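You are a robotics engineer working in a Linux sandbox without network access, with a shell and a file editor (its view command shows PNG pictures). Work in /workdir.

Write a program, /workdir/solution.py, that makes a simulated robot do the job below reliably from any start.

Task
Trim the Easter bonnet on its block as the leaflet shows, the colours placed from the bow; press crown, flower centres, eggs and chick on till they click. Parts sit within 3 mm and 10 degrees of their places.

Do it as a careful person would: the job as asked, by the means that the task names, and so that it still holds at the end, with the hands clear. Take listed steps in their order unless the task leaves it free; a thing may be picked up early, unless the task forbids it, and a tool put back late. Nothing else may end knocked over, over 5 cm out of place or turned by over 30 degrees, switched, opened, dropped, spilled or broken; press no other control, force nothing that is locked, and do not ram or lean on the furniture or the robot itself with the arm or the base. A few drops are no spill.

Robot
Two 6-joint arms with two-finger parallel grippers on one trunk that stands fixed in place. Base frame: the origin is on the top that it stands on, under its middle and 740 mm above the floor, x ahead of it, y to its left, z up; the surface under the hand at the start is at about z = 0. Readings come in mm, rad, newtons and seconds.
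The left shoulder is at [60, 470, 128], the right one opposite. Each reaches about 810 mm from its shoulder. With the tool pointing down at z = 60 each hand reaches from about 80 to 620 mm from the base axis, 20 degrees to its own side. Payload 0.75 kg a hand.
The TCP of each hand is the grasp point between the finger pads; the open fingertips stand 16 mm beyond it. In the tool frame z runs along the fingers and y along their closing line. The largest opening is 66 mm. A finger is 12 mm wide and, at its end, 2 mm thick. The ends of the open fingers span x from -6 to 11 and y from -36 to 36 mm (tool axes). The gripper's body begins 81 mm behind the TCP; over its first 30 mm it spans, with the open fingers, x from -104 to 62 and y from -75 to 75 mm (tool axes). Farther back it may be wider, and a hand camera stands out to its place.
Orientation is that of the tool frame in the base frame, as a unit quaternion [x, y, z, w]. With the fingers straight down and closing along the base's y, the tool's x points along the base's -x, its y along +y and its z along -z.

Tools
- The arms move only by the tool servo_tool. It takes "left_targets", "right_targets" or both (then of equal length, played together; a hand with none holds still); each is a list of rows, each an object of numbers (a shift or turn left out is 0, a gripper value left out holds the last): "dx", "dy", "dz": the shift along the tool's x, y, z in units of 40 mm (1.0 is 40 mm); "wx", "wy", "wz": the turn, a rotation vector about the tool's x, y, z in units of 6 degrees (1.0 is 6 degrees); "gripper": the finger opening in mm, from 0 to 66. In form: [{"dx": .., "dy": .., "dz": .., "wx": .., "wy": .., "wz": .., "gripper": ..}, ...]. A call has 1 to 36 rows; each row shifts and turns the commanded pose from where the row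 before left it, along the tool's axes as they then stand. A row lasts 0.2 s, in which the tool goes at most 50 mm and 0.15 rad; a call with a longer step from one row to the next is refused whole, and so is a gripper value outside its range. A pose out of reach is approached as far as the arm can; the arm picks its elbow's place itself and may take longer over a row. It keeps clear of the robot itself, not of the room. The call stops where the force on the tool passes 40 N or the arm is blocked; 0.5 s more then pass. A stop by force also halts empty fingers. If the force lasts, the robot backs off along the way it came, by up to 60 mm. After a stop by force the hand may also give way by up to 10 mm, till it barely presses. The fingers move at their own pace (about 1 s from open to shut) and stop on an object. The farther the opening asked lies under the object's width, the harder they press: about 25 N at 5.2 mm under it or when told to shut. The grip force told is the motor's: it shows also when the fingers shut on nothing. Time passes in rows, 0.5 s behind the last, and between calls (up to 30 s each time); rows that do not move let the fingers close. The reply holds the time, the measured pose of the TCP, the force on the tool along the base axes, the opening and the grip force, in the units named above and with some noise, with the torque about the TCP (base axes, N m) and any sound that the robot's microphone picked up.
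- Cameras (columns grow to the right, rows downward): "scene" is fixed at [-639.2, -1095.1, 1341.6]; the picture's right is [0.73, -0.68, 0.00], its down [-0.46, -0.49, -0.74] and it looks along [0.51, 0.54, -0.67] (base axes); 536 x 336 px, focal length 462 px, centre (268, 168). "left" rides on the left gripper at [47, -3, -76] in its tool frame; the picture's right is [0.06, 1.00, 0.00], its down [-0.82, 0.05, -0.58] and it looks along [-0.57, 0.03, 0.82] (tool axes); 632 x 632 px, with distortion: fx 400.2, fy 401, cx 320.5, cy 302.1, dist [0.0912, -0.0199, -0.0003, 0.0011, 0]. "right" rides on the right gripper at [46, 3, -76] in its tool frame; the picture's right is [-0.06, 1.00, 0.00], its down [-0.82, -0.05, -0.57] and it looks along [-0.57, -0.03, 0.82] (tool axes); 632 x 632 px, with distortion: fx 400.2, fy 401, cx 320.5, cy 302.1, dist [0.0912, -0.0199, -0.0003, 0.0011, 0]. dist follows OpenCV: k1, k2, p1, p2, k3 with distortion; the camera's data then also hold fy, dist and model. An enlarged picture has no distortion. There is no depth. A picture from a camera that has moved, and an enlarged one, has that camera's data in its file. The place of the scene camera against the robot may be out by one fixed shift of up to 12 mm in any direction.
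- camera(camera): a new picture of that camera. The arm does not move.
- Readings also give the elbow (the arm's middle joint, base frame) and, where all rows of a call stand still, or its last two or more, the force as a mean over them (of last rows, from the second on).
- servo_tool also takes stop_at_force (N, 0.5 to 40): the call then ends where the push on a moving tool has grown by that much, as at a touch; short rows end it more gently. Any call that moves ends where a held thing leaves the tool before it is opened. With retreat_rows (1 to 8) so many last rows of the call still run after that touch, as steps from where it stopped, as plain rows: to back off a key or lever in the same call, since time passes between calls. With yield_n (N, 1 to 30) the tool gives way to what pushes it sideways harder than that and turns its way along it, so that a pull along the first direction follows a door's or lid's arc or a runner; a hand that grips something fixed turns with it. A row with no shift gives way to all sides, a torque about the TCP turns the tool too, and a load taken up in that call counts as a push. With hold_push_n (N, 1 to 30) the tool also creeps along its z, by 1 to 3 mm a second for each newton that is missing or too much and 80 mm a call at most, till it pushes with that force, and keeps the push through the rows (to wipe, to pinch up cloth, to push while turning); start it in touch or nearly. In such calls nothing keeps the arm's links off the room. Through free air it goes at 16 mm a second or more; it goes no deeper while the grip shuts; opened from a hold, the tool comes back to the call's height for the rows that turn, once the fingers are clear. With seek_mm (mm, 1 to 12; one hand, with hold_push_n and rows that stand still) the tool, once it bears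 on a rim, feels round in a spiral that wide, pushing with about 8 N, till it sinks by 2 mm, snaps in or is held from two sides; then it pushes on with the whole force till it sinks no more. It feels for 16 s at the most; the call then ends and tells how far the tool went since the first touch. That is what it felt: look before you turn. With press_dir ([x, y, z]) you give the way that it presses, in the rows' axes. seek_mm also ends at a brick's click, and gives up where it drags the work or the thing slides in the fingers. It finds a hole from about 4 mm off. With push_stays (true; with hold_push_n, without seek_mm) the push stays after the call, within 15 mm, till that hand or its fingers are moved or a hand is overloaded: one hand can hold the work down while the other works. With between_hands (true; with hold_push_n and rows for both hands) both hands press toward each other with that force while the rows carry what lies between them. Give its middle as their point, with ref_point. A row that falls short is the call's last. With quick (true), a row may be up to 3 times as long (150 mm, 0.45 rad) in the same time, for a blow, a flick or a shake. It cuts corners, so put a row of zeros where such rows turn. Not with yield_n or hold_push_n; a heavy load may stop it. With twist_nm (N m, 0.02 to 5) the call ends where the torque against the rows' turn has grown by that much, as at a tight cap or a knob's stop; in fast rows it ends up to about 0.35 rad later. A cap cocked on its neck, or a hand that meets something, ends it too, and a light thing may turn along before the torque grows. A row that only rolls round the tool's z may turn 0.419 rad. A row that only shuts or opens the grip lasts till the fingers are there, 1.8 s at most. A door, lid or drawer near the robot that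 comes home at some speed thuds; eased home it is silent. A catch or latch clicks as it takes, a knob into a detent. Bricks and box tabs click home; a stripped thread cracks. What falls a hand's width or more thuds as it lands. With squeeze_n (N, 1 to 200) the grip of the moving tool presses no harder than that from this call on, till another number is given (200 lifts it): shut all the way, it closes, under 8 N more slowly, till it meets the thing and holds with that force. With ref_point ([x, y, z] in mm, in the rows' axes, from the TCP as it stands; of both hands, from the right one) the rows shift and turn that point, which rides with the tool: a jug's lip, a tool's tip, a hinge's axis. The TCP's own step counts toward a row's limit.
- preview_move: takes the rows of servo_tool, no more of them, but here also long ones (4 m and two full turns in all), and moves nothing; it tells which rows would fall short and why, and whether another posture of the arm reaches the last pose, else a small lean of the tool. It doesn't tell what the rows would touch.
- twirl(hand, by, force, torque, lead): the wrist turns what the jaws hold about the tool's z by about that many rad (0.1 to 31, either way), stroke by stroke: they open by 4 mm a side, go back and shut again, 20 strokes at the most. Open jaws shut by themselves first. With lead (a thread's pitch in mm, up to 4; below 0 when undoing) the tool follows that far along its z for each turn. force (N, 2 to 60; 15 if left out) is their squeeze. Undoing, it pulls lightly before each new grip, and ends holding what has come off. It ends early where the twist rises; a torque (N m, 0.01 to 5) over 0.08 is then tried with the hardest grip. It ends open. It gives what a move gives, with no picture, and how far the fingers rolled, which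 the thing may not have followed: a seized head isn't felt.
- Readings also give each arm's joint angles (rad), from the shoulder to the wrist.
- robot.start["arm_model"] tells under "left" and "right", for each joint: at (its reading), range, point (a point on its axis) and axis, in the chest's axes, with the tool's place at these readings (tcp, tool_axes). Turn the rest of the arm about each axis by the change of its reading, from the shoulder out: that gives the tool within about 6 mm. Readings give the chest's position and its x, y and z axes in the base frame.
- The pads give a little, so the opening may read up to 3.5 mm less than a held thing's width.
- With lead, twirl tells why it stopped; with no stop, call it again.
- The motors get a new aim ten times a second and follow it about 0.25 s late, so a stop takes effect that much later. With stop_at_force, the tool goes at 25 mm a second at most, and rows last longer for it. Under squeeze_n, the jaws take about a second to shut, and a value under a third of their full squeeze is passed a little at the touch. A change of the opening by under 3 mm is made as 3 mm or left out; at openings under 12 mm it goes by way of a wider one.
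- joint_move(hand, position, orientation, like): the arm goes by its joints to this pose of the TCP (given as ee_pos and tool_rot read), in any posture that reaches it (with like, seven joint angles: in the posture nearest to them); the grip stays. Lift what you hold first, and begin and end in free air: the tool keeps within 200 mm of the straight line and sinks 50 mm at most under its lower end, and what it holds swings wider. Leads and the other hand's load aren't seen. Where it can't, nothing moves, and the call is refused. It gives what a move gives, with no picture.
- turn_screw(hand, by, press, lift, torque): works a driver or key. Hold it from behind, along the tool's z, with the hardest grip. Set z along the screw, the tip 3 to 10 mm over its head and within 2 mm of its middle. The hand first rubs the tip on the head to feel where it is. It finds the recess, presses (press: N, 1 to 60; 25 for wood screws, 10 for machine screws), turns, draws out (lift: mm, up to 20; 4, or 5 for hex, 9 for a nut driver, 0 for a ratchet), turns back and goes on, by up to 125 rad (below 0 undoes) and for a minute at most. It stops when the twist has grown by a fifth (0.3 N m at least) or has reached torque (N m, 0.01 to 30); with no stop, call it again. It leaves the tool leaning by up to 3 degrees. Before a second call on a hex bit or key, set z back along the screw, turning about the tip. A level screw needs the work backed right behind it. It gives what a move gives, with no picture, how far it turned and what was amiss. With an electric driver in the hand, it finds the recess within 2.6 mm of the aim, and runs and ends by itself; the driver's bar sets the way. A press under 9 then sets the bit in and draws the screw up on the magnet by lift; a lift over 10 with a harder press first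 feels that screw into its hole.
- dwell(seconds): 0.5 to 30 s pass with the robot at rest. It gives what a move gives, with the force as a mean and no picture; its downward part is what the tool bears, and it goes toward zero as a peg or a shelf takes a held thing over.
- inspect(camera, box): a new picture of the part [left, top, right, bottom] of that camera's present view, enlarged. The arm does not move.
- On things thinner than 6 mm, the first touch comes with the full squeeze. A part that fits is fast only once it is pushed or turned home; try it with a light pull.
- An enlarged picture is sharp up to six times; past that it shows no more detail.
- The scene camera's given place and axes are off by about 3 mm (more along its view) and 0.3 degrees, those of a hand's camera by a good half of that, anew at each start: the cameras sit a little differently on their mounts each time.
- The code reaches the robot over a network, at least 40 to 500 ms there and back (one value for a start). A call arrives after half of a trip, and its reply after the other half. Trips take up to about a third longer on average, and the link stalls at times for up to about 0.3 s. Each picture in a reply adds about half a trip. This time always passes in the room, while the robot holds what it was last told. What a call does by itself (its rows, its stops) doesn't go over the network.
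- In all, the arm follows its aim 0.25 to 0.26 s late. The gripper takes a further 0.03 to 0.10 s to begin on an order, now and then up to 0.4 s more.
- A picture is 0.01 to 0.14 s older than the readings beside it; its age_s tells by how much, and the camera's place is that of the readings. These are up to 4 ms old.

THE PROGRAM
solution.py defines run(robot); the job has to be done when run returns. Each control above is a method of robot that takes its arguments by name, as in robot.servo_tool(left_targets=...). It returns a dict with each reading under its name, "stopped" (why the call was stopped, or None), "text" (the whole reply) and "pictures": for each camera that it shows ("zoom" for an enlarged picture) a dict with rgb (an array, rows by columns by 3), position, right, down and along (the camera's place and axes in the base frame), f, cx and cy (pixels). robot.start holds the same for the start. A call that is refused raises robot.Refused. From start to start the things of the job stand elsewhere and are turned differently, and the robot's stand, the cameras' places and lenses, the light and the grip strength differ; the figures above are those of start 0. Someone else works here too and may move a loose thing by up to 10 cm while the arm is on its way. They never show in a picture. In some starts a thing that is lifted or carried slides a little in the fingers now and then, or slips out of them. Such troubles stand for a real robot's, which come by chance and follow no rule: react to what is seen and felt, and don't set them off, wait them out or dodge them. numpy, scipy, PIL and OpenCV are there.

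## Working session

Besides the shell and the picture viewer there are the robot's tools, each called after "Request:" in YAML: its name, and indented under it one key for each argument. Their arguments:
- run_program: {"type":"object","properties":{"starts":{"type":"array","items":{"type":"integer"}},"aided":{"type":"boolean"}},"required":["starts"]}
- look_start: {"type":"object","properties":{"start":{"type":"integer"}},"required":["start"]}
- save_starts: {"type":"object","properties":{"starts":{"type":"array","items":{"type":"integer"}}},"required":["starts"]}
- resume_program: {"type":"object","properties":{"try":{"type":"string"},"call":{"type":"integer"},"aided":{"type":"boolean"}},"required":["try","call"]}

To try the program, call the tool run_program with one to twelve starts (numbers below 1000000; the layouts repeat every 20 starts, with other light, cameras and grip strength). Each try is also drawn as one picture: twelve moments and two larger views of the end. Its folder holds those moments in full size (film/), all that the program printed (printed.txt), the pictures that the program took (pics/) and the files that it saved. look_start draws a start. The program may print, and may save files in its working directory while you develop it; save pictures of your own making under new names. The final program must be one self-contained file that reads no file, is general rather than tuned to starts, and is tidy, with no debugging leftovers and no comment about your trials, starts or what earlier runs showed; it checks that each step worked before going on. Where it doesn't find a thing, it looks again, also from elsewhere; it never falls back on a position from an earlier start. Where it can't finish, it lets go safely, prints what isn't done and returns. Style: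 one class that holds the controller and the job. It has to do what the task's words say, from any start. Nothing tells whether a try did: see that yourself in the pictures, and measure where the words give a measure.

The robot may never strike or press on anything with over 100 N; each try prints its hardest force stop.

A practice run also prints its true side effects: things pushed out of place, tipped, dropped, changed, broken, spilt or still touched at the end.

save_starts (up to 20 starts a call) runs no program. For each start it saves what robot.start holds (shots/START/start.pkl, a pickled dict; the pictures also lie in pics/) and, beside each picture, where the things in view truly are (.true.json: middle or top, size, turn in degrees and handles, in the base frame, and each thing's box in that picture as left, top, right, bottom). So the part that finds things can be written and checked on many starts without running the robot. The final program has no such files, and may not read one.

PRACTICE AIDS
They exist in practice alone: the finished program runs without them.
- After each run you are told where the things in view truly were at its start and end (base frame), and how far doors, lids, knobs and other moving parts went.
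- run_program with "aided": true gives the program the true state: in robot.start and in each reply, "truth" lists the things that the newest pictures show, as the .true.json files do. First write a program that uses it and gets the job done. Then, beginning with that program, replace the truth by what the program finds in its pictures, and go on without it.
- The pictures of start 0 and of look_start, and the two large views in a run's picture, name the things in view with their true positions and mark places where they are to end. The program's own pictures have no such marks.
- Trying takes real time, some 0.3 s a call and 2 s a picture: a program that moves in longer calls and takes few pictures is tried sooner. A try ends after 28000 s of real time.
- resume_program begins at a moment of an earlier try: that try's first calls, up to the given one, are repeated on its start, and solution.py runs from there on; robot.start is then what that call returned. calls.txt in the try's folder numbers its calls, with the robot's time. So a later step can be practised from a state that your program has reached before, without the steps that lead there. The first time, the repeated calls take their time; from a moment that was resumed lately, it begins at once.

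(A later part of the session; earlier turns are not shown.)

```bash
cd /workdir && cat src/30_vision.py src/40_space.py
```

```text
# ---------------------------------------------------------------- pictures

TABLE_RGB = np.array([106., 122., 133.])
# Stretches of log(red / green) and log(blue / green), counted from the table's, that each colour covers.
HUES = {"table": (-0.03, 0.02, 0.03, -0.03), "white": (0.14, -0.12, 0.2, -0.2), "blue": (-0.2, 0.15, -0.36, 0.23),
        "purple": (0.28, 0.36, 0.48, 0.72), "lilac": (0.25, 0.1, 0.36, 0.29), "pink": (0.42, 0., 0.68, 0.07),
        "red": (0.95, 0.15, 1.25, 0.35), "orange": (0.66, -0.58, 0.8, -0.92), "brown": (0.37, -0.24, 0.5, -0.42),
        "wood": (0.36, -0.42, 0.5, -0.62), "straw": (0.23, -0.43, 0.29, -0.7), "gold": (0.3, -0.92, 0.32, -1.3),
        "green": (-0.1, -0.34, -0.5, -0.59), "lime": (-0.28, -0.56, -0.47, -0.7)}
LABEL = {name: k for k, name in enumerate([*HUES, "dark"])}
AKIN = {"green": ["lime"], "lime": ["green"], "wood": ["brown"], "brown": ["wood"]}
FRINGE = {"straw": ["white"], "gold": ["straw"], "wood": ["straw"], "orange": ["brown", "red"]}    # what rims and shaded sides look like


def hue_table():
    grid = np.stack(np.meshgrid(*[np.arange(-160, 160) / 100] * 2, indexing="ij"), -1)
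    away = []
    for ends in HUES.values():
        start, span = np.array(ends[:2]), np.subtract(ends[2:], ends[:2])
        away.append(norm(grid - start - np.clip((grid - start) @ span / (span @ span), 0, 1)[..., None] * span))
    return np.argmin(away, 0).astype(np.uint8)


HUE_TABLE = hue_table()


def table_colour(pictures):
    """The table's colour in one camera's pictures: the most common bluish tint between the picture's top and the fingers."""
    pixels = np.vstack([cv2.blur(p["rgb"], (5, 5))[:200:4, ::4].reshape(-1, 3) for p in pictures]).astype(float)
    pixels = pixels[pixels.mean(1) > 0.6 * np.median(pixels.mean(1))]
    blue = np.log((pixels[:, 2] + 8) / (pixels[:, 0] + 8))
    return np.median(pixels[np.abs(blue - np.percentile(blue, 80)) < 0.08], 0)


def given_frame(picture):
    left, _, right = np.linalg.svd(np.array([picture["right"], picture["down"], picture["along"]], float).T)
    return pose(picture["position"], left @ right)


def make_view(picture, table):
    rgb = cv2.GaussianBlur(picture["rgb"].astype(np.float32), (0, 0), 0.7) * np.float32(TABLE_RGB / table)
    log = np.log(cv2.GaussianBlur(rgb, (0, 0), 0.7) + 8) - np.float32(np.log(TABLE_RGB + 8))
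    red, blue = log[..., 0] - log[..., 1], log[..., 2] - log[..., 1]
    label = HUE_TABLE[np.clip(red * 100 + 160.5, 0, 319).astype(int), np.clip(blue * 100 + 160.5, 0, 319).astype(int)]
    label[(label <= LABEL["white"]) & (log.mean(2) < -0.8)] = LABEL["dark"]
    return SimpleNamespace(rgb=rgb, label=label, frame=given_frame(picture), size=np.array(label.shape[::-1]),
                           focal=np.array([picture["f"], picture.get("fy", picture["f"])]),
                           centre=np.array([picture["cx"], picture["cy"]]) - 0.5,
                           dist=np.array(picture.get("dist", np.zeros(5)), float))


def project(view, points):
    local = (points - view.frame[:3, 3]) @ view.frame[:3, :3]
    x, y = np.moveaxis(local[..., :2] / np.maximum(local[..., 2:], 1.), -1, 0)
    k1, k2, p1, p2 = view.dist[:4]
    r2 = np.minimum(x * x + y * y, 2.)
    gain = 1 + k1 * r2 + k2 * r2 * r2
    return np.stack([x * gain + 2 * p1 * x * y + p2 * (r2 + 2 * x * x),
                     y * gain + 2 * p2 * x * y + p1 * (r2 + 2 * y * y)], -1) * view.focal + view.centre


def at_height(view, pixel, z):
    """Where the ray through a pixel meets the level z; None if it doesn't."""
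    matrix = np.array([[view.focal[0], 0, view.centre[0]], [0, view.focal[1], view.centre[1]], [0, 0, 1]])
    ray = view.frame[:3, :3] @ np.r_[cv2.undistortPoints(np.array([[pixel]], float), matrix, view.dist)[0, 0], 1]
    return view.frame[:3, 3] + ray * (z - view.frame[2, 3]) / ray[2] if ray[2] < -0.2 * norm(ray) else None


def labels_at(view, pixels):
    """Colour labels at the pixels; what lies off the picture counts as dark, like the fingers."""
    index = np.rint(pixels).astype(int)
    inside = ((index >= 0) & (index < view.size)).all(-1)
    index = np.where(inside[..., None], index, 0)
    return np.where(inside, view.label[index[..., 1], index[..., 0]], LABEL["dark"])


def is_colour(labels, colour, fringe=False):
    names = [colour, *AKIN.get(colour, []), *(FRINGE.get(colour, []) if fringe else [])]
    return np.isin(np.arange(len(LABEL)), [LABEL[name] for name in names])[labels]


def outline(view, solids, frame):
    """Points of the part, with their picture normals, along the outline that convex solids have together."""
    points, normals, pixels, polygons = [], [], [], []
    for solid in solids:
        flat = project(view, carry(frame, solid))
        hull = cv2.convexHull(flat.astype(np.float32), returnPoints=False)[:, 0]
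        after = np.roll(hull, -1)
        side = flat[after] - flat[hull]
        length = norm(side) + 1e-9
        inside = (np.abs(flat - view.size / 2) < view.size).all(1)
        ends = np.r_[0, np.cumsum(length * (inside[hull] & inside[after]) + 1e-9)]
        count = int(np.clip(ends[-1] / 3, 8, 240))
        walked = (np.arange(count) + 0.5) * ends[-1] / count
        k = np.searchsorted(ends, walked) - 1
        share = ((walked - ends[k]) / length[k])[:, None]
        points.append(solid[hull[k]] * (1 - share) + solid[after[k]] * share)
        pixels.append(flat[hull[k]] + side[k] * share)
        normals.append(side[k, ::-1] * [1, -1] / length[k, None])
        polygons.append(np.rint(np.clip(flat[hull], -4000, 4000) * 16).astype(np.int32))
    points, normals, pixels = np.vstack(points), np.vstack(normals), np.vstack(pixels)
    covered = np.zeros(view.label.shape, np.uint8)
    for polygon in polygons:
        cv2.fillConvexPoly(covered, polygon, 1, shift=4)
    beyond = np.clip(np.rint(pixels + 2 * normals), 0, view.size - 1).astype(int)
    free = covered[beyond[:, 1], beyond[:, 0]] == 0
    return points[free], normals[free]


def facing(view, ring, frame):
    points, faces = ring
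    sight = carry(inv(frame), view.frame[None, :3, 3]) - points
    return np.sum(sight * faces, 1) > 0.3 * norm(sight)


def find_edges(view, points, normals, reach, colour):
    """Look along each normal for an edge: one that leaves the colour (or a "darker" thing), else the sharpest.

    Returns the pixels found, where one was found, and where the picture was clear enough to tell."""
    start = project(view, points)
    step = max(0.5, reach / 12)
    offsets = np.arange(-np.ceil(reach / step) - 6, np.ceil(reach / step) + 7) * step
    line = start[:, None] + normals[:, None] * offsets[:, None]
    profile = cv2.remap(view.rgb, *np.moveaxis(np.float32(line), -1, 0), cv2.INTER_LINEAR, borderMode=cv2.BORDER_REPLICATE)
    slope = norm(profile[:, 2:] - profile[:, :-2]) / (2 * step)
    before, peak, after = slope[:, 4:-6], slope[:, 5:-5], slope[:, 6:-4]
    score = np.minimum(peak, 12 + peak / 4) * ((peak >= before) & (peak > after) & (peak > 2.5))
    score = score / (1 + (offsets[6:-6] / reach) ** 2)
    labels = labels_at(view, line)
    dark = labels == LABEL["dark"]
    hidden = dark[:, 11:-1] & dark[:, 12:] | dark[:, :-12] & dark[:, 1:-11]
    hidden &= colour != "dark"
    if colour in ("dark", "darker"):
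        score = score * ((profile[:, 7:-5] - profile[:, 5:-7]).sum(-1) > 0)
    elif colour:
        own = is_colour(labels, colour, True).astype(float)
        inner = (own[:, :-12] + own[:, 2:-10] + own[:, 4:-8]) / 3
        outer = (own[:, 8:-4] + own[:, 10:-2] + own[:, 12:]) / 3
        score = score * np.minimum(1, 1.5 * inner) * (1 - 0.85 * outer)
    rows, best = np.arange(len(start)), score.argmax(1)
    before, peak, after = before[rows, best], peak[rows, best], after[rows, best]
    offset = offsets[6:-6][best] + step * np.clip((before - after) / np.minimum(2 * (before - 2 * peak + after), -1e-6), -1, 1)
    found = (score[rows, best] > 0.6) & ~hidden[rows, best]
    return start + normals * offset[:, None], found, found | ~hidden[:, hidden.shape[1] // 2]


def match_edges(view, form, colour, frame, reach):
    """Rows of [point of the part, picture normal, pixel found, is of the outline], and the outline's clear length."""
    rows, clear = [np.zeros((0, 8))], 0
    for tint, solids in form.solids.items():
        points, normals = outline(view, solids, frame)
        if len(points) and (tint is None or reach <= 8):
            pixels, found, seen = find_edges(view, carry(frame, points), normals, reach, tint or colour)
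            rows.append(np.c_[points, normals, pixels, np.full(len(points), tint is None)][found])
            clear += seen.sum() * (tint is None)
    scale = view.focal[0] / norm(frame[:3, 3] - view.frame[:3, 3])
    for ring in form.creases if reach <= 4 else ():
        flat = project(view, carry(frame, ring[0]))
        along = np.roll(flat, -1, 0) - np.roll(flat, 1, 0)
        keep = facing(view, ring, frame)
        keep &= np.arange(len(keep)) % max(1, int(5 / np.mean(norm(along)) + 0.5)) == 0
        if keep.any() and scale > 1.5:
            normals = along[keep, ::-1] * [1, -1] / (norm(along[keep])[:, None] + 1e-9)
            pixels, found, _ = find_edges(view, carry(frame, ring[0][keep]), normals, min(reach, 0.8 * scale), None)
            rows.append(np.c_[ring[0][keep], normals, pixels, np.zeros(keep.sum())][found])
    return np.vstack(rows), clear


def misfit(view, rows, frame):
    """How far the matched edges lie off the part's, and how that changes with a nudge of the part."""
    points = carry(frame, rows[:, :3])
    across = np.sum(project(view, points + np.vstack([np.zeros(3), np.eye(3) / 100])[:, None]) * rows[:, 3:5], -1)
    pull = (across[1:] - across[0]).T * 100
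    return np.sum(rows[:, 5:7] * rows[:, 3:5], 1) - across[0], np.c_[pull, np.cross(points - frame[:3, 3], pull)]


def fit(views, form, colour, frame, slack, reaches=(8, 4, 2.5, 2)):
    """Lay the part's edges on those of the pictures, letting its pose give by about slack (three shifts, three turns).

    Returns its pose, the information on that, the share of the clear outline that fits, and how many points do."""
    prior, firmness = frame, np.diag(1 / np.square(slack))
    for reach in reaches:
        matches = [match_edges(view, form, colour, frame, reach) for view in views]
        for width in (reach / 2, reach / 4, reach / 5):
            information, pull, good = np.zeros((6, 6)), firmness @ gap(prior, frame), 0
            for view, (rows, _) in zip(views, matches):
                error, slope = misfit(view, rows, frame)
                weight = min(1, 50 / (len(rows) + 1)) / (width ** 2 + error ** 2) * width ** 2 / (width ** 2 + error ** 2)
                information += slope.T @ (slope * weight[:, None])
                pull += slope.T @ (error * weight)
                good += np.sum((np.abs(error) < 1.) * rows[:, 7])
            frame = nudged(frame, np.linalg.solve(information + firmness, pull))
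    return SimpleNamespace(frame=frame, information=information, points=good,
                           share=good / (sum(clear for _, clear in matches) + 3))


def search(view, form, colour, stances, around):
    """Slide the part's silhouette over the picture, by up to around mm from each of these poses (all at one spot).

    Returns (agreement from -1 to 1, pose) for each of them, the best first."""
    middle = carry(stances[0], np.array([[0, 0, form.height / 2]]))[0]
    sight = middle - view.frame[:3, 3]
    grain = max(form.radius, form.height / 2) / 20
    axes = np.linalg.qr(np.c_[sight, view.frame[:3, :2]])[0]
    axes = (axes * np.sign(axes[:, 0] @ sight))[:, [1, 2, 0]]
    half, margin = 30, int(around / grain) + 1
    lens = SimpleNamespace(frame=pose(view.frame[:3, 3], axes), focal=norm(sight) / grain, centre=half, dist=np.zeros(5))
    steps = np.arange(-half - margin, half + margin + 1) * grain
    labels = labels_at(view, project(view, middle + steps[:, None] * axes[:, 0] + steps[:, None, None] * axes[:, 1]))
    clear = np.float32(labels != LABEL["dark"])
    own = np.float32(is_colour(labels, colour))
    exact = np.float32(labels == LABEL[colour])
    results = []
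    for stance in stances:
        body = np.zeros((2 * half + 1,) * 2, np.uint8)
        for solid in form.solids[None]:
            hull = cv2.convexHull(np.float32(project(lens, carry(stance, solid))))
            cv2.fillConvexPoly(body, np.int32(hull * 16), 1, shift=4)
        body = cv2.erode(body, np.ones((2, 2)), anchor=(0, 0)) & cv2.erode(body, np.ones((2, 2)), anchor=(1, 1))
        rim = np.float32(cv2.dilate(body, np.ones((7, 7))) - body)
        body = np.float32(body)
        overlap = lambda image, mask: cv2.matchTemplate(image, mask / mask.sum(), cv2.TM_CCORR)
        score = overlap(own * 0.8 + exact * 0.2 + (1 - clear) * 0.55, body) - 0.5 * overlap(own + (1 - clear) * 0.3, rim)
        for ring in form.marks:
            mark = np.zeros_like(body)
            dots = np.rint(project(lens, carry(stance, ring[0][facing(view, ring, stance)]))).astype(int)
            mark[dots[:, 1], dots[:, 0]] = 1
            if len(dots):
                score += 0.3 * overlap(clear - own, mark)
        row, column = np.unravel_index(score.argmax(), score.shape)
        ray = sight + ((column - margin) * axes[:, 0] + (row - margin) * axes[:, 1]) * grain
        results.append((float(score.max()), shifted(stance, ray * sight[2] / ray[2] - sight)))
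    return sorted(results, key=lambda result: -result[0])


# ---------------------------------------------------------------- room to move

CELL, CORNER, CELLS = 2.5, np.array([-300., -900.]), (420, 760)
GRID = CORNER + CELL * np.stack(np.meshgrid(*map(np.arange, CELLS), indexing="ij"), -1)
TIERS = np.array([0, 5, 10, 17, 26, 40, 54, 68, 85, 105, 130, 170, 220, 290, 380, 600])
CLUTTER_HEIGHT, SLAT_HEIGHT, RACK_HEIGHT, RACK_PIN_HEIGHT = 68., 40., 10., 17.


def paint(heights, points, height, combine=np.maximum):
    """Raise (or lower) the map to that height within the convex hull of the points."""
    hull = cv2.convexHull(np.float32((points[:, 1::-1] - CORNER[::-1]) / CELL))
    mask = cv2.fillConvexPoly(np.zeros(CELLS, np.uint8), np.int32(hull * 16), 1, shift=4) > 0
    heights[mask] = combine(heights[mask], height)


def smooth(mask, *passes):
    for operation, size in passes:
        mask = cv2.morphologyEx(np.uint8(mask), operation, np.ones(size))
    return mask > 0


def count_colours(views, things):
    """For each cell, in how many pictures it is bare, brown, anything but bare, behind a part, or wood a little higher up."""
    ground, counts = np.dstack([GRID, np.zeros(CELLS)]), np.zeros((6, *CELLS))
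    for view in views:
        sight = ground - view.frame[:3, 3]
        steep = (sight @ view.frame[:3, 2] > 0.6 * norm(sight)) & (view.frame[2, 3] > 0.35 * norm(sight))
        pixels, masked = project(view, ground[steep]), SimpleNamespace(**{**vars(view), "label": view.label.copy()})
        for thing in things:
            hide(masked, SHAPES[thing.kind], thing.frame, 5)
        plain, labels = labels_at(view, pixels), labels_at(masked, pixels)
        above = labels_at(masked, project(view, ground[steep] + UP * SLAT_HEIGHT / 2))
        counts[:, steep] += [plain == LABEL["table"], labels == LABEL["brown"], ~np.isin(labels, [LABEL["table"], LABEL["dark"]]),
                             labels != plain, above == LABEL["wood"], above != LABEL["dark"]]
    return counts


def chart_room(views, things):
    """Height map of all that isn't a part of the job, from where the pictures show bare table and where they don't."""
    bare, brown, other, shaded, wood, seen = count_colours(views, things)
    free = smooth((bare > 0.1 * other) | (shaded > 0) & (other == 0), (cv2.MORPH_OPEN, (2, 2)), (cv2.MORPH_CLOSE, (2, 2)))
    slats = smooth((wood > 0.6 * seen) & (wood > 1), (cv2.MORPH_OPEN, (2, 2)), (cv2.MORPH_DILATE, (5, 5)))
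    heights = np.where(free, slats * SLAT_HEIGHT, CLUTTER_HEIGHT)
    strips = smooth((brown > 0.5 * other) & ~free, (cv2.MORPH_OPEN, (4, 4)), (cv2.MORPH_CLOSE, (1, 25)))
    count, blobs = cv2.connectedComponents(np.uint8(strips))
    for k in range(1, count):
        centre, sides, angle = cv2.minAreaRect(np.float32(GRID[blobs == k]))
        if 200 < max(sides) < 330 and 25 < min(sides) < 60 and centre[0] > 350:
            rack = standing([*centre, 0], angle * DEG + np.pi / 2 * (sides[1] > sides[0]))
            corners = np.array([[x, y, 0] for x in (-1, 1) for y in (-1, 1)])
            paint(heights, carry(rack, corners * [310 - max(sides) / 2, 28, 0]), RACK_HEIGHT, np.minimum)
            paint(heights, carry(rack, corners * [149, 19, 0]), RACK_HEIGHT)
            for along in np.arange(-2.5, 3) * 51.6:
                paint(heights, carry(rack, circle(1.5, 0, 8, (along, 0))), RACK_PIN_HEIGHT)
    wall = smooth((heights >= CLUTTER_HEIGHT) & (GRID[..., 0] > 480), (cv2.MORPH_OPEN, (17, 5)))
    foot = np.min(np.where(wall, GRID[..., 0], 750), 0, keepdims=True)
    beyond = GRID[..., 0] - cv2.morphologyEx(foot, cv2.MORPH_OPEN, np.ones((1, 17)))
    heights = np.where(beyond > -12, np.maximum(heights * (beyond < -5), 1.75 * (beyond + 16)), heights)
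    heights[GRID[..., 1] > GRID[smooth(free, (cv2.MORPH_OPEN, (9, 9)))][:, 1].max()] = 900
    for centre, radius, height in (((0, 0), 45, 54), ((0, 0), 22, 900), (SHOULDER["left"], 62, 170), (SHOULDER["right"], 62, 170)):
        paint(heights, circle(radius, 0, at=centre), height)
    return heights


def distance_field(heights):
    """For each tier and cell, how far the nearest thing on the map is; below zero inside of one."""
    level = []
    for tier in TIERS:
        solid = np.uint8(heights >= max(tier, 1))
        outside, inside = (cv2.distanceTransform(mask, cv2.DIST_L2, 5) for mask in (1 - solid, solid))
        level.append(CELL * np.minimum(outside - inside - 0.5 + solid, 100))
    return np.float32([np.min([level[k], *(np.hypot(np.maximum(level[j], 0), tier - TIERS[j]) for j in range(k))], 0)
                       for k, tier in enumerate(TIERS)])


def posts_of(thing):
    """Upright cylinders (x, y, radius, top) that hold the thing between them."""
    form = SHAPES[thing.kind]
    if tilt(thing.frame) > 0.5:
        spine = carry(thing.frame, np.outer([0.3, 0.5, 0.7], UP * form.height))
        return np.array([(x, y, form.radius, levels(thing.kind, thing.frame).max()) for x, y, _ in spine])
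    if thing.kind == "brim":
        rows = [(0, 0, 95, SHEET), (0, 0, 23.5, 17.4), (83, 0, 10, 7)]
        rows += [(*solid[-12:, :2].mean(0), 2.5, solid[-1, 2]) for solid in form.solids["darker"]]
    else:
        rows = {"block": [(0, 0, 78, BLOCK_TOP), (0, 0, 21, 67)], "crown": [(0, 0, 27.5, CROWN_TOP), (0, 0, 2.5, CROWN_PIN_TOP)]
                }.get(thing.kind, [(0, 0, form.radius, form.height)])
    rows = np.array(rows, float)
    tops = carry(thing.frame, rows[:, [0, 1, 3]])
    return np.c_[tops[:, :2], rows[:, 2], tops[:, 2] + rows[:, 2] * np.sin(tilt(thing.frame))]


def hand_balls(opening):
    """Balls (x, y, z, radius) in the tool frame that cover the hand, with more to spare the farther back they are."""
    balls = [(0, 0, -130, 50), (0, 0, -200, 55), (-102, 0, -102, 9), (-80, 0, -119, 26)]
    for side in (-1, 1):
        for back in (0, 5, 11, 19, 30, 44):
            section = finger_section(back) + [0, opening / 2, 0]
            points = [*section[1::2], section[1::2].mean(0), *(section[::2] if back < 10 else [])]
            balls += [(x, side * y, z, 0.08 * back) for x, y, z in points]
        balls += [(x, side * (opening / 2 + 20), -52, 18) for x in (-16, 18)]
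        balls += [(0, side * 55, -92, 32), (0, side * 18, -92, 32)]
        balls += [(x, side * 10, z, 8) for x, z in ((42, -74), (60, -74), (60, -90))]
        balls += [(x, side * 28, z, 9) for x, z in ((-60, -102), (-81, -102), (-102, -102), (-102, -136))]
    return np.array(balls)


def clearance(room, points, radii=0.):
    """How far sets of balls stay off the things on the map and the posts."""
    cell = np.clip(np.rint((points[..., :2] - CORNER) / CELL).astype(int), 0, np.array(CELLS) - 1)
    level = np.interp(points[..., 2], TIERS[:-1], np.arange(len(TIERS) - 1))
    below, above = (room.field[level.astype(int) + k, cell[..., 0], cell[..., 1]] for k in (0, 1))
    free = below + (above - below) * (level % 1)
    low, high = points.reshape(-1, 3).min(0) - 60, points.reshape(-1, 3).max(0) + 60
    for x, y, radius, top in room.posts:
        if low[0] - radius < x < high[0] + radius and low[1] - radius < y < high[1] + radius and top > low[2]:
            out, up = np.hypot(points[..., 0] - x, points[..., 1] - y) - radius, points[..., 2] - top
            free = np.minimum(free, np.where((out > 0) & (up > 0), np.hypot(out, up), np.maximum(out, up)))
    return np.min(free - radii, -1)


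def leeway_in(room, tools, balls):
    """How far the balls on a tool at these poses stay off all things and the table, which fingertips may come near."""
    points = carry(tools, balls[:, :3])
    return np.minimum(clearance(room, points, balls[:, 3]), np.min(points[..., 2] - balls[:, 3] + 5 * (balls[:, 3] < 3), -1))
```

```bash
cd /workdir && cat src/35_detect.py
```

```text
# ---------------------------------------------------------------- finding things

COUNT = {("block", "wood"): 1, ("brim", "straw"): 1, ("crown", "straw"): 1, ("band", "lilac"): 1, ("nest", "brown"): 1,
         ("leaf", "green"): 3, ("large", "pink"): 1, ("large", "lilac"): 1, ("large", "purple"): 1,
         ("small", "purple"): 1, ("small", "white"): 1, ("small", "pink"): 1, ("centre", "gold"): 3,
         ("chick", "gold"): 1, ("egg", "blue"): 1, ("egg", "orange"): 1, ("egg", "lime"): 1}
ROLLING = ("egg", "centre", "chick")
WORK_AREA = (np.array([150., 100.]), 800.)


def middle(kind, frame):
    return frame[..., :3, 3] + frame[..., :3, 2] * SHAPES[kind].height / 2


def standing(place, yaw):
    return pose(place, spin(2, yaw))


def levels(kind, frame):
    """Heights of the points all over the part."""
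    return carry(frame, np.vstack(SHAPES[kind].solids[None]))[..., 2]


def rested(kind, place, yaw, tip, twist=0.):
    """The part twisted, tipped toward the heading yaw, and set down with its middle over the place."""
    rot = spin(2, yaw) @ spin(1, tip) @ spin(2, twist)
    frame = pose(place - rot[..., 2] * SHAPES[kind].height / 2, rot)
    return shifted(frame, UP * (place[2] - levels(kind, frame).min(-1))[..., None])


def stances(kind, place, tumbled):
    """The ways in which the part may rest at that place: as it is laid out, or after a fall."""
    period = SHAPES[kind].period if kind != "brim" else 0
    twists = np.arange(6) * period / 6 if period else np.zeros(1)
    frames = [*standing(place, twists), *(rested(kind, place, np.arange(16) * np.pi / 8, np.pi / 2) if kind in ROLLING else [])]
    if tumbled and kind not in ("block", "brim"):
        frames += [*rested(kind, place, twists, np.pi)]
        for tip in (25, 50, 75, 100, 130, 155):
            frames += [*rested(kind, place, np.arange(12)[:, None] * np.pi / 6, tip * DEG, twists[::3]).reshape(-1, 4, 4)]
    return frames


def silhouette(view, form, frame):
    mask = np.zeros(view.label.shape, np.uint8)
    for solid in form.solids[None]:
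        hull = cv2.convexHull(np.float32(np.clip(project(view, carry(frame, solid)), -4000, 4000)))
        cv2.fillConvexPoly(mask, np.int32(hull * 16), 1, shift=4)
    return mask


def hide(view, form, frame, margin=2):
    """Mark what this shape covers in the picture as not to be seen."""
    if (frame[:3, 3] - view.frame[:3, 3]) @ view.frame[:3, 2] > form.radius / 2:
        view.label[cv2.dilate(silhouette(view, form, frame), np.ones((2 * margin + 1,) * 2)) > 0] = LABEL["dark"]


def bow_heading(view, frame):
    """Heading of the red bow on a brim that lies at that pose; None if the picture doesn't show it."""
    angle = np.arange(360) * DEG
    arcs = np.stack([circle(radius, 5, 360) for radius in range(80, 92, 2)])
    red = np.mean(labels_at(view, project(view, carry(frame, arcs))) == LABEL["red"], 0)
    if red.sum() < 3:
        return None
    return heading(frame[:3, 0]) + np.angle(red @ np.exp(1j * angle))


def brim_turn(views, frame):
    """How far the brim is turned from that pose, by where the pictures show its bow and its pins."""
    turns, score = np.arange(-60, 61) * DEG / 3, 0
    pins = [lathe([(1.2, z) for z in range(4, 18, 3)], 4, pin[:12, :2].mean(0)) for pin in SHAPES["brim"].solids["darker"]]
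    bow = np.array([[83.2 + x, y, 6] for x in (-2, 0, 2) for y in range(-9, 10, 2)])
    for view in views:
        for points, colour in ((np.vstack(pins[::2]), "brown"), (np.vstack(pins[1::2]), "green"), (bow, "red")):
            labels = labels_at(view, project(view, carry(frame @ pose(rot=spin(2, turns)), points)))
            score = score + np.sum(is_colour(labels, colour) + 0.3 * (labels == LABEL["dark"]), 1)
    return turns[np.argmax(np.convolve(score, [1, 2, 3, 2, 1], "same") - 100 * np.abs(turns))]


def judge(view, sort, found, form=None):
    """Add how much of the fitted part shows, has its colour, and has bare table around it; and one figure for all that."""
    form = form or SHAPES[sort[0]]
    labels = view.label[silhouette(view, form, found.frame) > 0]
    clear = labels != LABEL["dark"]
    points, normals = outline(view, form.solids[None], found.frame)
    around = labels_at(view, project(view, carry(found.frame, points)) + 4 * normals)
    found.sort, found.view, found.area = sort, view, clear.sum()
    found.shown = np.mean(labels_at(view, project(view, carry(found.frame, points)) - 3 * normals) != LABEL["dark"])
    found.filled = is_colour(labels, sort[1], True).sum() / (clear.sum() + 1)
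    found.bare = np.sum(around == LABEL["table"]) / (np.sum(around != LABEL["dark"]) + 1)
    found.quality = found.share * found.filled
    return found


def slack_of(kind, frame, tumbled=False):
    """How far the pose of a resting part is free to differ from the one assumed."""
    if tumbled:
        return np.r_[20, 20, 12, [0.04 if kind in ("block", "brim") else 0.2] * 2, 0.3]
    return np.r_[20, 20, 6 if kind in ROLLING else 1, [0.15 if tilt(frame) > 0.1 else 0.01] * 2, 0.3]


def examine(view, sort, place, around, doubt=0., tumbled=False):
    """The best fit of this sort of part within about around mm of the place. Doubt (0 to 1) is that in the camera's pose."""
    kind, colour = sort
    form = SHAPES[kind]
    ranked = search(view, form, colour, stances(kind, place, tumbled), around)
    best = None
    for score, frame in ranked[:6 if tumbled else 3 if kind in ROLLING else 1]:
        if score < max(0.45, ranked[0][0] - 0.12):
            break
        slack = slack_of(kind, frame, tumbled) + doubt * np.array([0, 0, 30, 0.08, 0.08, 0])
        size = form.radius * view.focal[0] / norm(frame[:3, 3] - view.frame[:3, 3])
        coarse = [size * 0.3 * doubt + 8, size * 0.15 * doubt + 8] if doubt > 0.5 else []
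        found = fit([view], form, colour, frame, slack, [*coarse, max(4, size / 8), 4, 2.5, 2])
        if kind == "brim" and (bow := bow_heading(view, found.frame)) is not None:
            frame = found.frame @ standing(np.zeros(3), bow - heading(found.frame[:3, 0]))
            found = fit([view], form, colour, frame, slack, (5, 3, 2, 2))
            found.bow = True
        judge(view, sort, found)
        found.quality += 0.5 * (score - ranked[0][0])
        if best is None or found.quality > best.quality:
            best = found
    return best


def spot(view, sorts, doubt=0., tumbled=False, bonnet=None):
    """All parts of these sorts that the picture shows on the table, or on the bonnet if its place is given."""
    results, bare = [], cv2.integral(np.uint8(view.label == LABEL["table"]))
    for colour in dict.fromkeys(sort[1] for sort in sorts):
        mask = np.uint8(view.label == LABEL[colour] if colour == "lime" else is_colour(view.label, colour))
        for _ in range(3):
            mask = cv2.morphologyEx(cv2.morphologyEx(mask, cv2.MORPH_CLOSE, np.ones((3, 3))), cv2.MORPH_OPEN, np.ones((3, 3)))
            count, blobs, stats, centres = cv2.connectedComponentsWithStats(mask)
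            for k in range(1, count):
                left, top = np.maximum(stats[k, :2] - stats[k, 2:4].max(), 0)
                right, bottom = np.minimum(stats[k, :2] + stats[k, 2:4] + stats[k, 2:4].max(), view.size)
                on_table = bare[bottom, right] - bare[top, right] - bare[bottom, left] + bare[top, left] > stats[k, 4] / 2
                fits = []
                for sort, level in ((sort, level) for sort in sorts for level in (0, BLOCK_TOP + 6)):
                    form = SHAPES[sort[0]]
                    place = at_height(view, centres[k], level + min(form.radius, form.height / 2))
                    if sort[1] != colour or stats[k, 4] <= 30 or place is None or norm(place[:2] - WORK_AREA[0]) > WORK_AREA[1]:
                        continue
                    if not (bonnet is not None and norm((place - bonnet)[:2]) < 100 if level else on_table):
                        continue
                    distance = norm(place - view.frame[:3, 3])
                    fill = stats[k, 4] * (distance / view.focal[0]) ** 2 / (np.pi * form.radius ** 2)
                    if distance < 650 and view.frame[2, 3] > 0.45 * distance and 0.2 < fill < 5:
                        fits.append(examine(view, sort, np.r_[place[:2], level], form.radius * 1.2, doubt, tumbled))
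                best = max(filter(None, fits), key=lambda found: found.quality, default=None)
                if best and best.quality > 0.35 and best.shown > 0.3:
                    results.append(best)
                    mask[cv2.dilate(silhouette(view, SHAPES[best.sort[0]], best.frame), np.ones((5, 5))) > 0] = 0
                else:
                    mask[blobs == k] = 0
    return results


def coloured(view, sort, frame):
    """The share of the part's silhouette that has its colour; None if the picture shows less than half of it."""
    form = SHAPES[sort[0]]
    points = np.vstack(form.solids[None])[::7]
    points = carry(frame, points if sort[0] == "band" else points * 0.75 + np.array([0, 0, points[:, 2].mean()]) * 0.25)
    labels = labels_at(view, project(view, points))
    clear = (labels != LABEL["dark"]) & ((points - view.frame[:3, 3]) @ view.frame[:3, 2] > 20)
    return np.mean(is_colour(labels[clear], sort[1], True)) if clear.mean() > 0.5 else None


def apart(one, other):
    return norm(middle(one.sort[0], one.frame) - middle(other.sort[0], other.frame))


def clash(one, other):
    """Whether these two can't both be where they seem to be."""
    sizes = sorted(SHAPES[found.sort[0]].radius for found in (one, other))
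    nested = (one.sort[0] in ROLLING) != (other.sort[0] in ROLLING) and one.sort[1] != other.sort[1]
    return apart(one, other) < 0.7 * sum(sizes) and not nested


def gather(sightings, views, known=(), tumbled=False):
    """Merge what several pictures show into things, and keep the best attested ones that are not among the known."""
    groups = []
    for found in sorted(sightings, key=lambda found: -found.quality * found.points ** 0.3):
        alike = [group for group in groups if group[0].sort == found.sort and clash(group[0], found)]
        alike[0].append(found) if alike else groups.append([found])
    candidates = []
    for group in groups:
        sort, form, shown = group[0].sort, SHAPES[group[0].sort[0]], [found.view for found in group[:5]]
        trials = [fit(shown, form, sort[1], found.frame, slack_of(sort[0], found.frame, tumbled), (5, 3, 2))
                  for found in group[:3 if sort[0] in ROLLING or tumbled else 1]]
        best = max(trials, key=lambda trial: trial.share)
        shares = [share for view in views if (share := coloured(view, sort, best.frame)) is not None]
        if shares and np.median(shares) > 0.5:
            score = np.mean(shares) * np.sqrt(len(group)) * np.mean([found.quality for found in group[:3]]) * best.share
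            candidates.append(SimpleNamespace(sort=sort, kind=sort[0], frame=best.frame, score=score, count=len(group)))
    things = list(known)
    for thing in sorted(candidates, key=lambda thing: -thing.score):
        wanted = sum(other.sort == thing.sort for other in things) < COUNT[thing.sort]
        if wanted and thing.score > 0.2 and not any(clash(thing, other) for other in things):
            things.append(thing)
    return things[len(known):]


# ---------------------------------------------------------------- calibration
# An arm's errors: six joint offsets, the sag of three joints, and nudges of its stand and of its hand.

ERROR_SPREAD = np.r_[0.02, 0.02, 0.02, 0.05, 0.04, 0.06, 0.002, 0.002, 0.01, [6.] * 3, [0.008] * 3, 0.3, 0.3, 0.5, [0.004] * 3]


def gravity(hand, q):
    """Roughly the torque of the arm's weight on each joint, in N m."""
    tool, axes, points = links(hand, q)
    masses = [(7.8, 3, points[..., 1, :] * 0.35 + points[..., 2, :] * 0.65),
              (7.4, 3, points[..., 2, :] * 0.45 + points[..., 3, :] * 0.55),
              (8.8, 5, points[..., 3, :] + 80 * tool[..., :3, 2])]
    torque = np.zeros(q.shape)
    for (weight, _, centre), last in zip(masses, (2, 3, 5)):
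        moment = np.cross(centre[..., None, :] - points, [0, 0, -weight / 1000])
        torque[..., :last] += np.sum(moment * axes, -1)[..., :last]
    return torque


def joint_error(hand, q, errors):
    return errors[:6] + gravity(hand, q) * [0, errors[6], errors[7], errors[8], errors[8], 0]


def stand(hand, errors):
    return nudged(pose(SHOULDER[hand]), errors[9:15]) @ pose(-SHOULDER[hand])


def flange(errors):
    return nudged(pose(FINGERTIP), errors[15:]) @ pose(-FINGERTIP)


def true_tool(hand, q, errors):
    return stand(hand, errors) @ links(hand, q + joint_error(hand, q, errors))[0] @ flange(errors)


def true_joints(hand, tool, errors):
    """The joint readings at which the TCP truly has that pose."""
    q = joints(hand, inv(stand(hand, errors)) @ tool @ inv(flange(errors)))
    return q - joint_error(hand, q, errors)


def mount_by_fingers(views, mount, opening):
    """The camera's pose on the tool, put right by where the fingers are in all of these pictures."""
    view = SimpleNamespace(**{**vars(views[0]), "frame": mount, "rgb": np.median([view.rgb for view in views], 0)})
    return inv(fit([view], fingers(opening), "dark", pose(), [3, 3, 3, 0.001, 0.001, 0.001], (24, 12, 6, 3, 2)).frame) @ mount


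def calibrate(sightings, mounts, errors):
    """Both arms' errors, from fits of things that stand on the table and that several pictures show."""
    marks, index = [], []
    for found in sightings:
        near = [k for k, mark in enumerate(marks) if mark.sort == found.sort
                and (COUNT[mark.sort] == 1 or norm(mark.frame[:2, 3] - found.frame[:2, 3]) < 35)]
        index.append(near[0] if near else len(marks))
        marks += [] if near else [found]
    index = np.array(index)
    local = np.array([inv(found.view.frame) @ found.frame for found in sightings])
    q = np.array([found.view.q for found in sightings])
    left = np.array([found.view.hand == "left" for found in sightings])
    period = np.array([np.pi / 3 * (SHAPES[found.sort[0]].period == np.pi / 3) for found in sightings])
    roots = []
    for found, turns in zip(sightings, period):
        floor = np.diag(np.square([0.25, 0.25, 0.25, 0.002, 0.002, 0.005 if turns else 10.]))
        axes = np.kron(np.eye(2), found.view.frame[:3, :3])
        firm = axes.T @ found.information @ inv(np.eye(6) + floor @ found.information) @ axes
        values, vectors = np.linalg.eigh((firm + firm.T) / 2)
        roots.append(np.sqrt(np.maximum(values, 0))[:, None] * vectors.T)
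    roots, size = np.array(roots), len(ERROR_SPREAD)

    def residuals(x):
        cameras = np.zeros_like(local)
        for hand, mine, own in zip(HANDS, (left, ~left), x[:2 * size].reshape(2, -1) * ERROR_SPREAD):
            cameras[mine] = true_tool(hand, q[mine], own) @ mounts[hand]
        frames, mark = cameras @ local, x[2 * size:].reshape(-1, 3)[index]
        off = np.c_[frames[:, :2, 3] - mark[:, :2], frames[:, 2, 3], -frames[:, 1, 2], frames[:, 0, 2],
                    wrap(heading(frames[:, :3, 0]) - mark[:, 2] / 50, np.pi / 3) * (period > 0)]
        return (roots @ (off.reshape(-1, 2, 3) @ cameras[:, :3, :3]).reshape(-1, 6, 1))[..., 0]

    x = np.r_[np.concatenate([errors[hand] / ERROR_SPREAD for hand in HANDS]),
              np.ravel([[*mark.frame[:2, 3], 50 * heading(mark.frame[:3, 0])] for mark in marks])]
    prior = np.r_[np.ones(2 * size), np.zeros(3 * len(marks))]
    for width in (100, 30, 10, 5, 3, 3, 3, 3):
        now = residuals(x)
        weight = 1 / np.sqrt(1 + np.sum(now ** 2, 1, keepdims=True) / width ** 2)
        slope = np.array([((residuals(x + step) - now) * weight).ravel() for step in np.eye(len(x)) * 1e-4]) * 1e4
        x = x - np.linalg.solve(slope @ slope.T + np.diag(prior + 1e-4), slope @ (now * weight).ravel() + prior * x)
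    return dict(zip(HANDS, x[:2 * size].reshape(2, -1) * ERROR_SPREAD)), norm(residuals(x))
```

```bash
cd /workdir && ls runs/042_start0 | head -5; grep -E "MISHAP|FAILED|seated|move |found|TEXT|not down|Error|THING" runs/042_start0/printed.txt | cut -c1-220
```

```text
calls.txt
ck_1083.pkl
ck_124.pkl
ck_155.pkl
ck_188.pkl
THING ('egg', 'orange') [437.7 -44.7  22.1] 100 3.05
THING ('crown', 'straw') [439.1  88.3  25.9] 0 2.56
THING ('large', 'lilac') [ 300.9 -319.7    9.1] 1 2.32
THING ('brim', 'straw') [225.2 236.2  12.8] 0 2.3
THING ('block', 'wood') [265.3 -24.3  34. ] 1 2.29
THING ('chick', 'gold') [388.2 418.8  12.1] 95 2.28
THING ('centre', 'gold') [ 132.7 -129.5    5.8] 85 2.16
THING ('large', 'pink') [ 382.3 -321.5    9.4] 1 1.92
THING ('centre', 'gold') [ 332.  -395.8    7.1] 91 1.88
THING ('band', 'lilac') [417.5 192.6   6.7] 0 1.79
THING ('leaf', 'green') [ 214.4 -328.7    5.8] 0 1.73
THING ('nest', 'brown') [440.1 325.    6.3] 1 1.66
THING ('egg', 'lime') [ 220.1 -277.7   10.4] 98 1.61
THING ('centre', 'gold') [ 367.1 -179.     7.5] 85 1.59
THING ('small', 'purple') [ 461.7 -400.8    7.6] 1 1.57
THING ('leaf', 'green') [ 234.5 -177.5    5.5] 0 1.44
THING ('large', 'purple') [ 384.  -240.5    7.9] 0 1.18
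THING ('small', 'white') [   6.1 -185.8    9. ] 1 1.16
THING ('egg', 'blue') [ 229.6 -115.8   10.1] 95 0.89
THING ('leaf', 'green') [ 236.4 -434.2    6.8] 0 0.84
THING ('small', 'pink') [  13.  -293.     7.8] 1 0.65
[54 134s r] move (('brim', 'straw'), None) ('brim', 'straw') 2.88 True 0.35 [225.2  236.3   -0.22]
[90 216s l] seated True False
[90 216s l] move (('crown', 'straw'), None) ('crown', 'straw') 1.91 True 0.14 [439.23  88.22  -0.11]
  [119] TEXT ['heard: snap'] ['heard']
[124 264s l] seated True True
[124 264s l] move (('band', 'lilac'), None) ('band', 'lilac') 3.4 True 0.11 [417.56 192.64   0.13]
[155 311s l] seated True False
[155 311s l] move (('leaf', 'green'), 80) ('leaf', 'green') 2.53 True 0.45 [ 234.5  -177.55   -0.52]
[188 371s r] seated True False
[188 371s r] move (('leaf', 'green'), 200) ('leaf', 'green') 2.53 True 0.23 [ 214.33 -328.64   -0.23]
[221 425s r] seated True False
FAILED (('leaf', 'green'), 320) Traceback (most recent call last):
AttributeError: 'types.SimpleNamespace' object has no attribute 'seating'
[221 425s r] move (('large', 'pink'), 80) ('large', 'pink') 1.21 True 0.44 [ 382.34 -321.48    0.85]
[250 473s r] seated True False
[250 473s r] move (('large', 'lilac'), 200) ('large', 'lilac') 1.49 True 0.62 [ 300.94 -319.74    0.57]
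[280 516s r] seated True False
[280 516s r] move (('large', 'purple'), 320) ('large', 'purple') 1.56 True 0.31 [ 383.93 -240.44   -0.56]
[312 566s r] seated True False
[312 566s r] move (('small', 'purple'), 80) ('small', 'purple') 1.13 True 0.61 [ 461.6  -400.76   -0.92]
[323 586s r] found ('small', 'purple') 0.59 1 [ 516.92 -366.24    0.1 ] 0.78
[325 592s r] found ('small', 'purple') 0.82 2 [ 516.77 -366.12   -0.35] 0.59
[325 592s r] move (('small', 'purple'), 80) ('small', 'purple') 1.42 True 0.57 [ 516.77 -366.12   -0.35]
[355 644s r] seated True False
[355 644s r] move (('small', 'white'), 200) ('small', 'white') 1.42 True 0.37 [   6.03 -185.83    0.53]
[387 698s r] seated False False
[387 698s r] move (('small', 'pink'), 320) ('small', 'pink') 2.17 True 0.03 [  12.96 -292.99   -0.69]
  [400] TEXT ['stopped in row 36 (right hand): the held thing left the tool; the commanded pose is now the measured one'] []
[400 726s r] MISHAP stopped in row 36 (right hand): the held thing left the tool; the commanded pose is now the measured one ('small', 'pink') [216.78  54.71 116.39]
[405 735s r] found ('small', 'pink') 0.46 1 [207.38  20.11  71.01] 151.13
[407 742s r] found ('small', 'pink') 0.54 2 [206.58  27.62  57.8 ] 112.87
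FAILED (('small', 'pink'), 320) Traceback (most recent call last):
AttributeError: 'types.SimpleNamespace' object has no attribute 'seating'
[411 768s r] move (('centre', 'gold'), 80) ('centre', 'gold') 13.06 False 34.0 [ 340.57 -404.59    6.48]
[435 823s r] move (('centre', 'gold'), 80) ('centre', 'gold') 1.2 True 2.52 [ 414.54 -322.75    1.65]
  [464] TEXT ['heard: snap'] ['heard']
[469 892s r] seated False True
[471 904s r] move (('centre', 'gold'), 200) ('centre', 'gold') 17.47 False 51.0 [ 373.08 -168.38    5.25]
[510 990s r] move (('centre', 'gold'), 200) ('centre', 'gold') 1.46 True 3.17 [ 337.76 -259.42    0.49]
  [544] TEXT ['heard: snap'] ['heard']
[548 1062s r] seated True True
[550 1069s r] move (('centre', 'gold'), 320) ('centre', 'gold') 21.0 False 0.0 [ 134.24 -118.03    3.35]
[578 1136s l] move (('centre', 'gold'), 320) ('centre', 'gold') 12.44 False 41.0 [137.16  93.95   5.02]
[601 1189s l] move (('centre', 'gold'), 320) ('centre', 'gold') 1.23 True 0.46 [125.84  88.6   -0.19]
  [627] TEXT ['heard: snap'] ['heard']
[631 1232s l] seated False True
[637 1250s r] found ('egg', 'blue') 0.26 2 [ 215.   -107.79    3.08] 87.9
FAILED (('egg', 'blue'), 20) Traceback (most recent call last):
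AttributeError: 'types.SimpleNamespace' object has no attribute 'seating'
[639 1258s r] move (('egg', 'orange'), 140) ('egg', 'orange') 21.13 False 12.0 [420.44 -43.42  24.53]
[669 1321s r] move (('egg', 'orange'), 140) ('egg', 'orange') 13.6 False 41.0 [ 362.69 -152.08   13.12]
[692 1378s r] move (('egg', 'orange'), 140) ('egg', 'orange') 1.28 True 2.63 [ 367.69 -172.74    3.11]
  [725] TEXT ['heard: snap'] ['heard']
[729 1444s r] seated True True
[731 1451s r] move (('egg', 'lime'), 260) ('egg', 'lime') 21.95 False 0.0 [ 211.32 -292.26   12.59]
[757 1510s r] move (('egg', 'lime'), 260) ('egg', 'lime') 14.59 False 46.0 [ 318.17 -168.57   12.48]
[781 1566s r] move (('egg', 'lime'), 260) ('egg', 'lime') 2.1 True 1.18 [ 325.09 -188.17    1.99]
  [811] TEXT ['stopped in row 3 (right hand): the held thing left the tool; the commanded pose is now the measured one'] []
[811 1626s r] MISHAP stopped in row 3 (right hand): the held thing left the tool; the commanded pose is now the measured one ('egg', 'lime') [301.42  27.48  95.61]
[817 1640s r] found ('egg', 'lime') 0.39 1 [384.92  82.62  23.02] 148.38
[819 1646s r] found ('egg', 'lime') 0.82 2 [387.    85.49  19.92] 149.95
[822 1658s l] move (('egg', 'lime'), 260) ('egg', 'lime') 20.73 False 0.0 [382.47  78.73  13.74]
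[848 1711s l] move (('egg', 'lime'), 260) ('egg', 'lime') 13.23 False 46.0 [299.5  135.83  13.67]
[872 1765s l] move (('egg', 'lime'), 260) ('egg', 'lime') 1.42 True 0.45 [396.94 209.55  -0.25]
  [920] TEXT ['heard: snap'] ['heard']
[924 1845s l] seated True True
[924 1845s l] move (('nest', 'brown'), None) ('nest', 'brown') 2.91 True 0.57 [440.1  325.08  -0.2 ]
[957 1900s l] seated True False
[959 1907s l] move (('chick', 'gold'), None) ('chick', 'gold') 13.52 False 46.0 [393.37 438.16  14.36]
[982 1952s l] move (('chick', 'gold'), None) ('chick', 'gold') 2.03 True 0.12 [412.15 194.55   0.39]
  [1079] TEXT ['heard: snap'] ['heard']
[1083 2112s l] seated True True
```

```bash
cd /workdir && ls runs/042_start0 | grep -v "^v_\|^d_" | head -50; cat mont.py; cat tmp/p1.py; ls shots; du -sh runs; df -h /workdir | tail -1
```

```text
calls.txt
ck_1083.pkl
ck_124.pkl
ck_155.pkl
ck_188.pkl
ck_221.pkl
ck_250.pkl
ck_280.pkl
ck_312.pkl
ck_355.pkl
ck_387.pkl
ck_469.pkl
ck_54.pkl
ck_548.pkl
ck_631.pkl
ck_729.pkl
ck_90.pkl
ck_924.pkl
ck_957.pkl
film
film.png
pics
printed.txt
solution.py
import sys,cv2,numpy as np,glob
# usage: mont.py cols scale files...
cols=int(sys.argv[1]); sc=float(sys.argv[2]); fs=sys.argv[3:]
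ims=[]
for f in fs:
    im=cv2.imread(f); im=cv2.resize(im,None,fx=sc,fy=sc,interpolation=cv2.INTER_CUBIC if sc>1 else cv2.INTER_AREA)
    cv2.putText(im,f.split('/')[-1][:-4],(4,16),0,0.5,(0,0,255),1,cv2.LINE_AA); ims.append(im)
H=max(i.shape[0] for i in ims);W=max(i.shape[1] for i in ims)
rows=(len(ims)+cols-1)//cols
M=np.zeros((rows*H,cols*W,3),np.uint8)
for k,i in enumerate(ims): M[k//cols*H:k//cols*H+i.shape[0],k%cols*W:k%cols*W+i.shape[1]]=i
cv2.imwrite('/workdir/tmp/m.png',M)
import glob,sys
for _f in sorted(glob.glob('/workdir/src/*.py'))+['/workdir/devjob.py']: exec(compile(open(_f).read(),_f,'exec'))
def offline(ck):
    m=Dev.__new__(Dev);m.__dict__.update(pickle.load(open(ck,'rb')));m.robot=SimpleNamespace(n=0,time=0);m.field=distance_field(m.heights);return m
if __name__=='__main__' and len(sys.argv)>1:
  for ck in sys.argv[1:]:
    m=offline(ck)
    for step in STEPS:
        th=[t for t in m.things if t.sort==step[0] and not t.step][0];t0=time.time();mv=m.plan(th,step)
        print(step,'%.1f'%mv.cost,*( [mv.hand,mv.seating,mv.goal[:3,3],round(lean_of(mv.tool)/DEG),round(tilt(mv.goal)/DEG)] if mv.cost<1e9 else []),'%.1fs'%(time.time()-t0))
        th.frame=m.seat(step);th.step=step
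0
1
10
11
12
13
14
15
16
17
18
19
2
3
4
5
6
7
8
9
2.1G	runs
/dev/vda        252G  3.6G   78G   5% /
```

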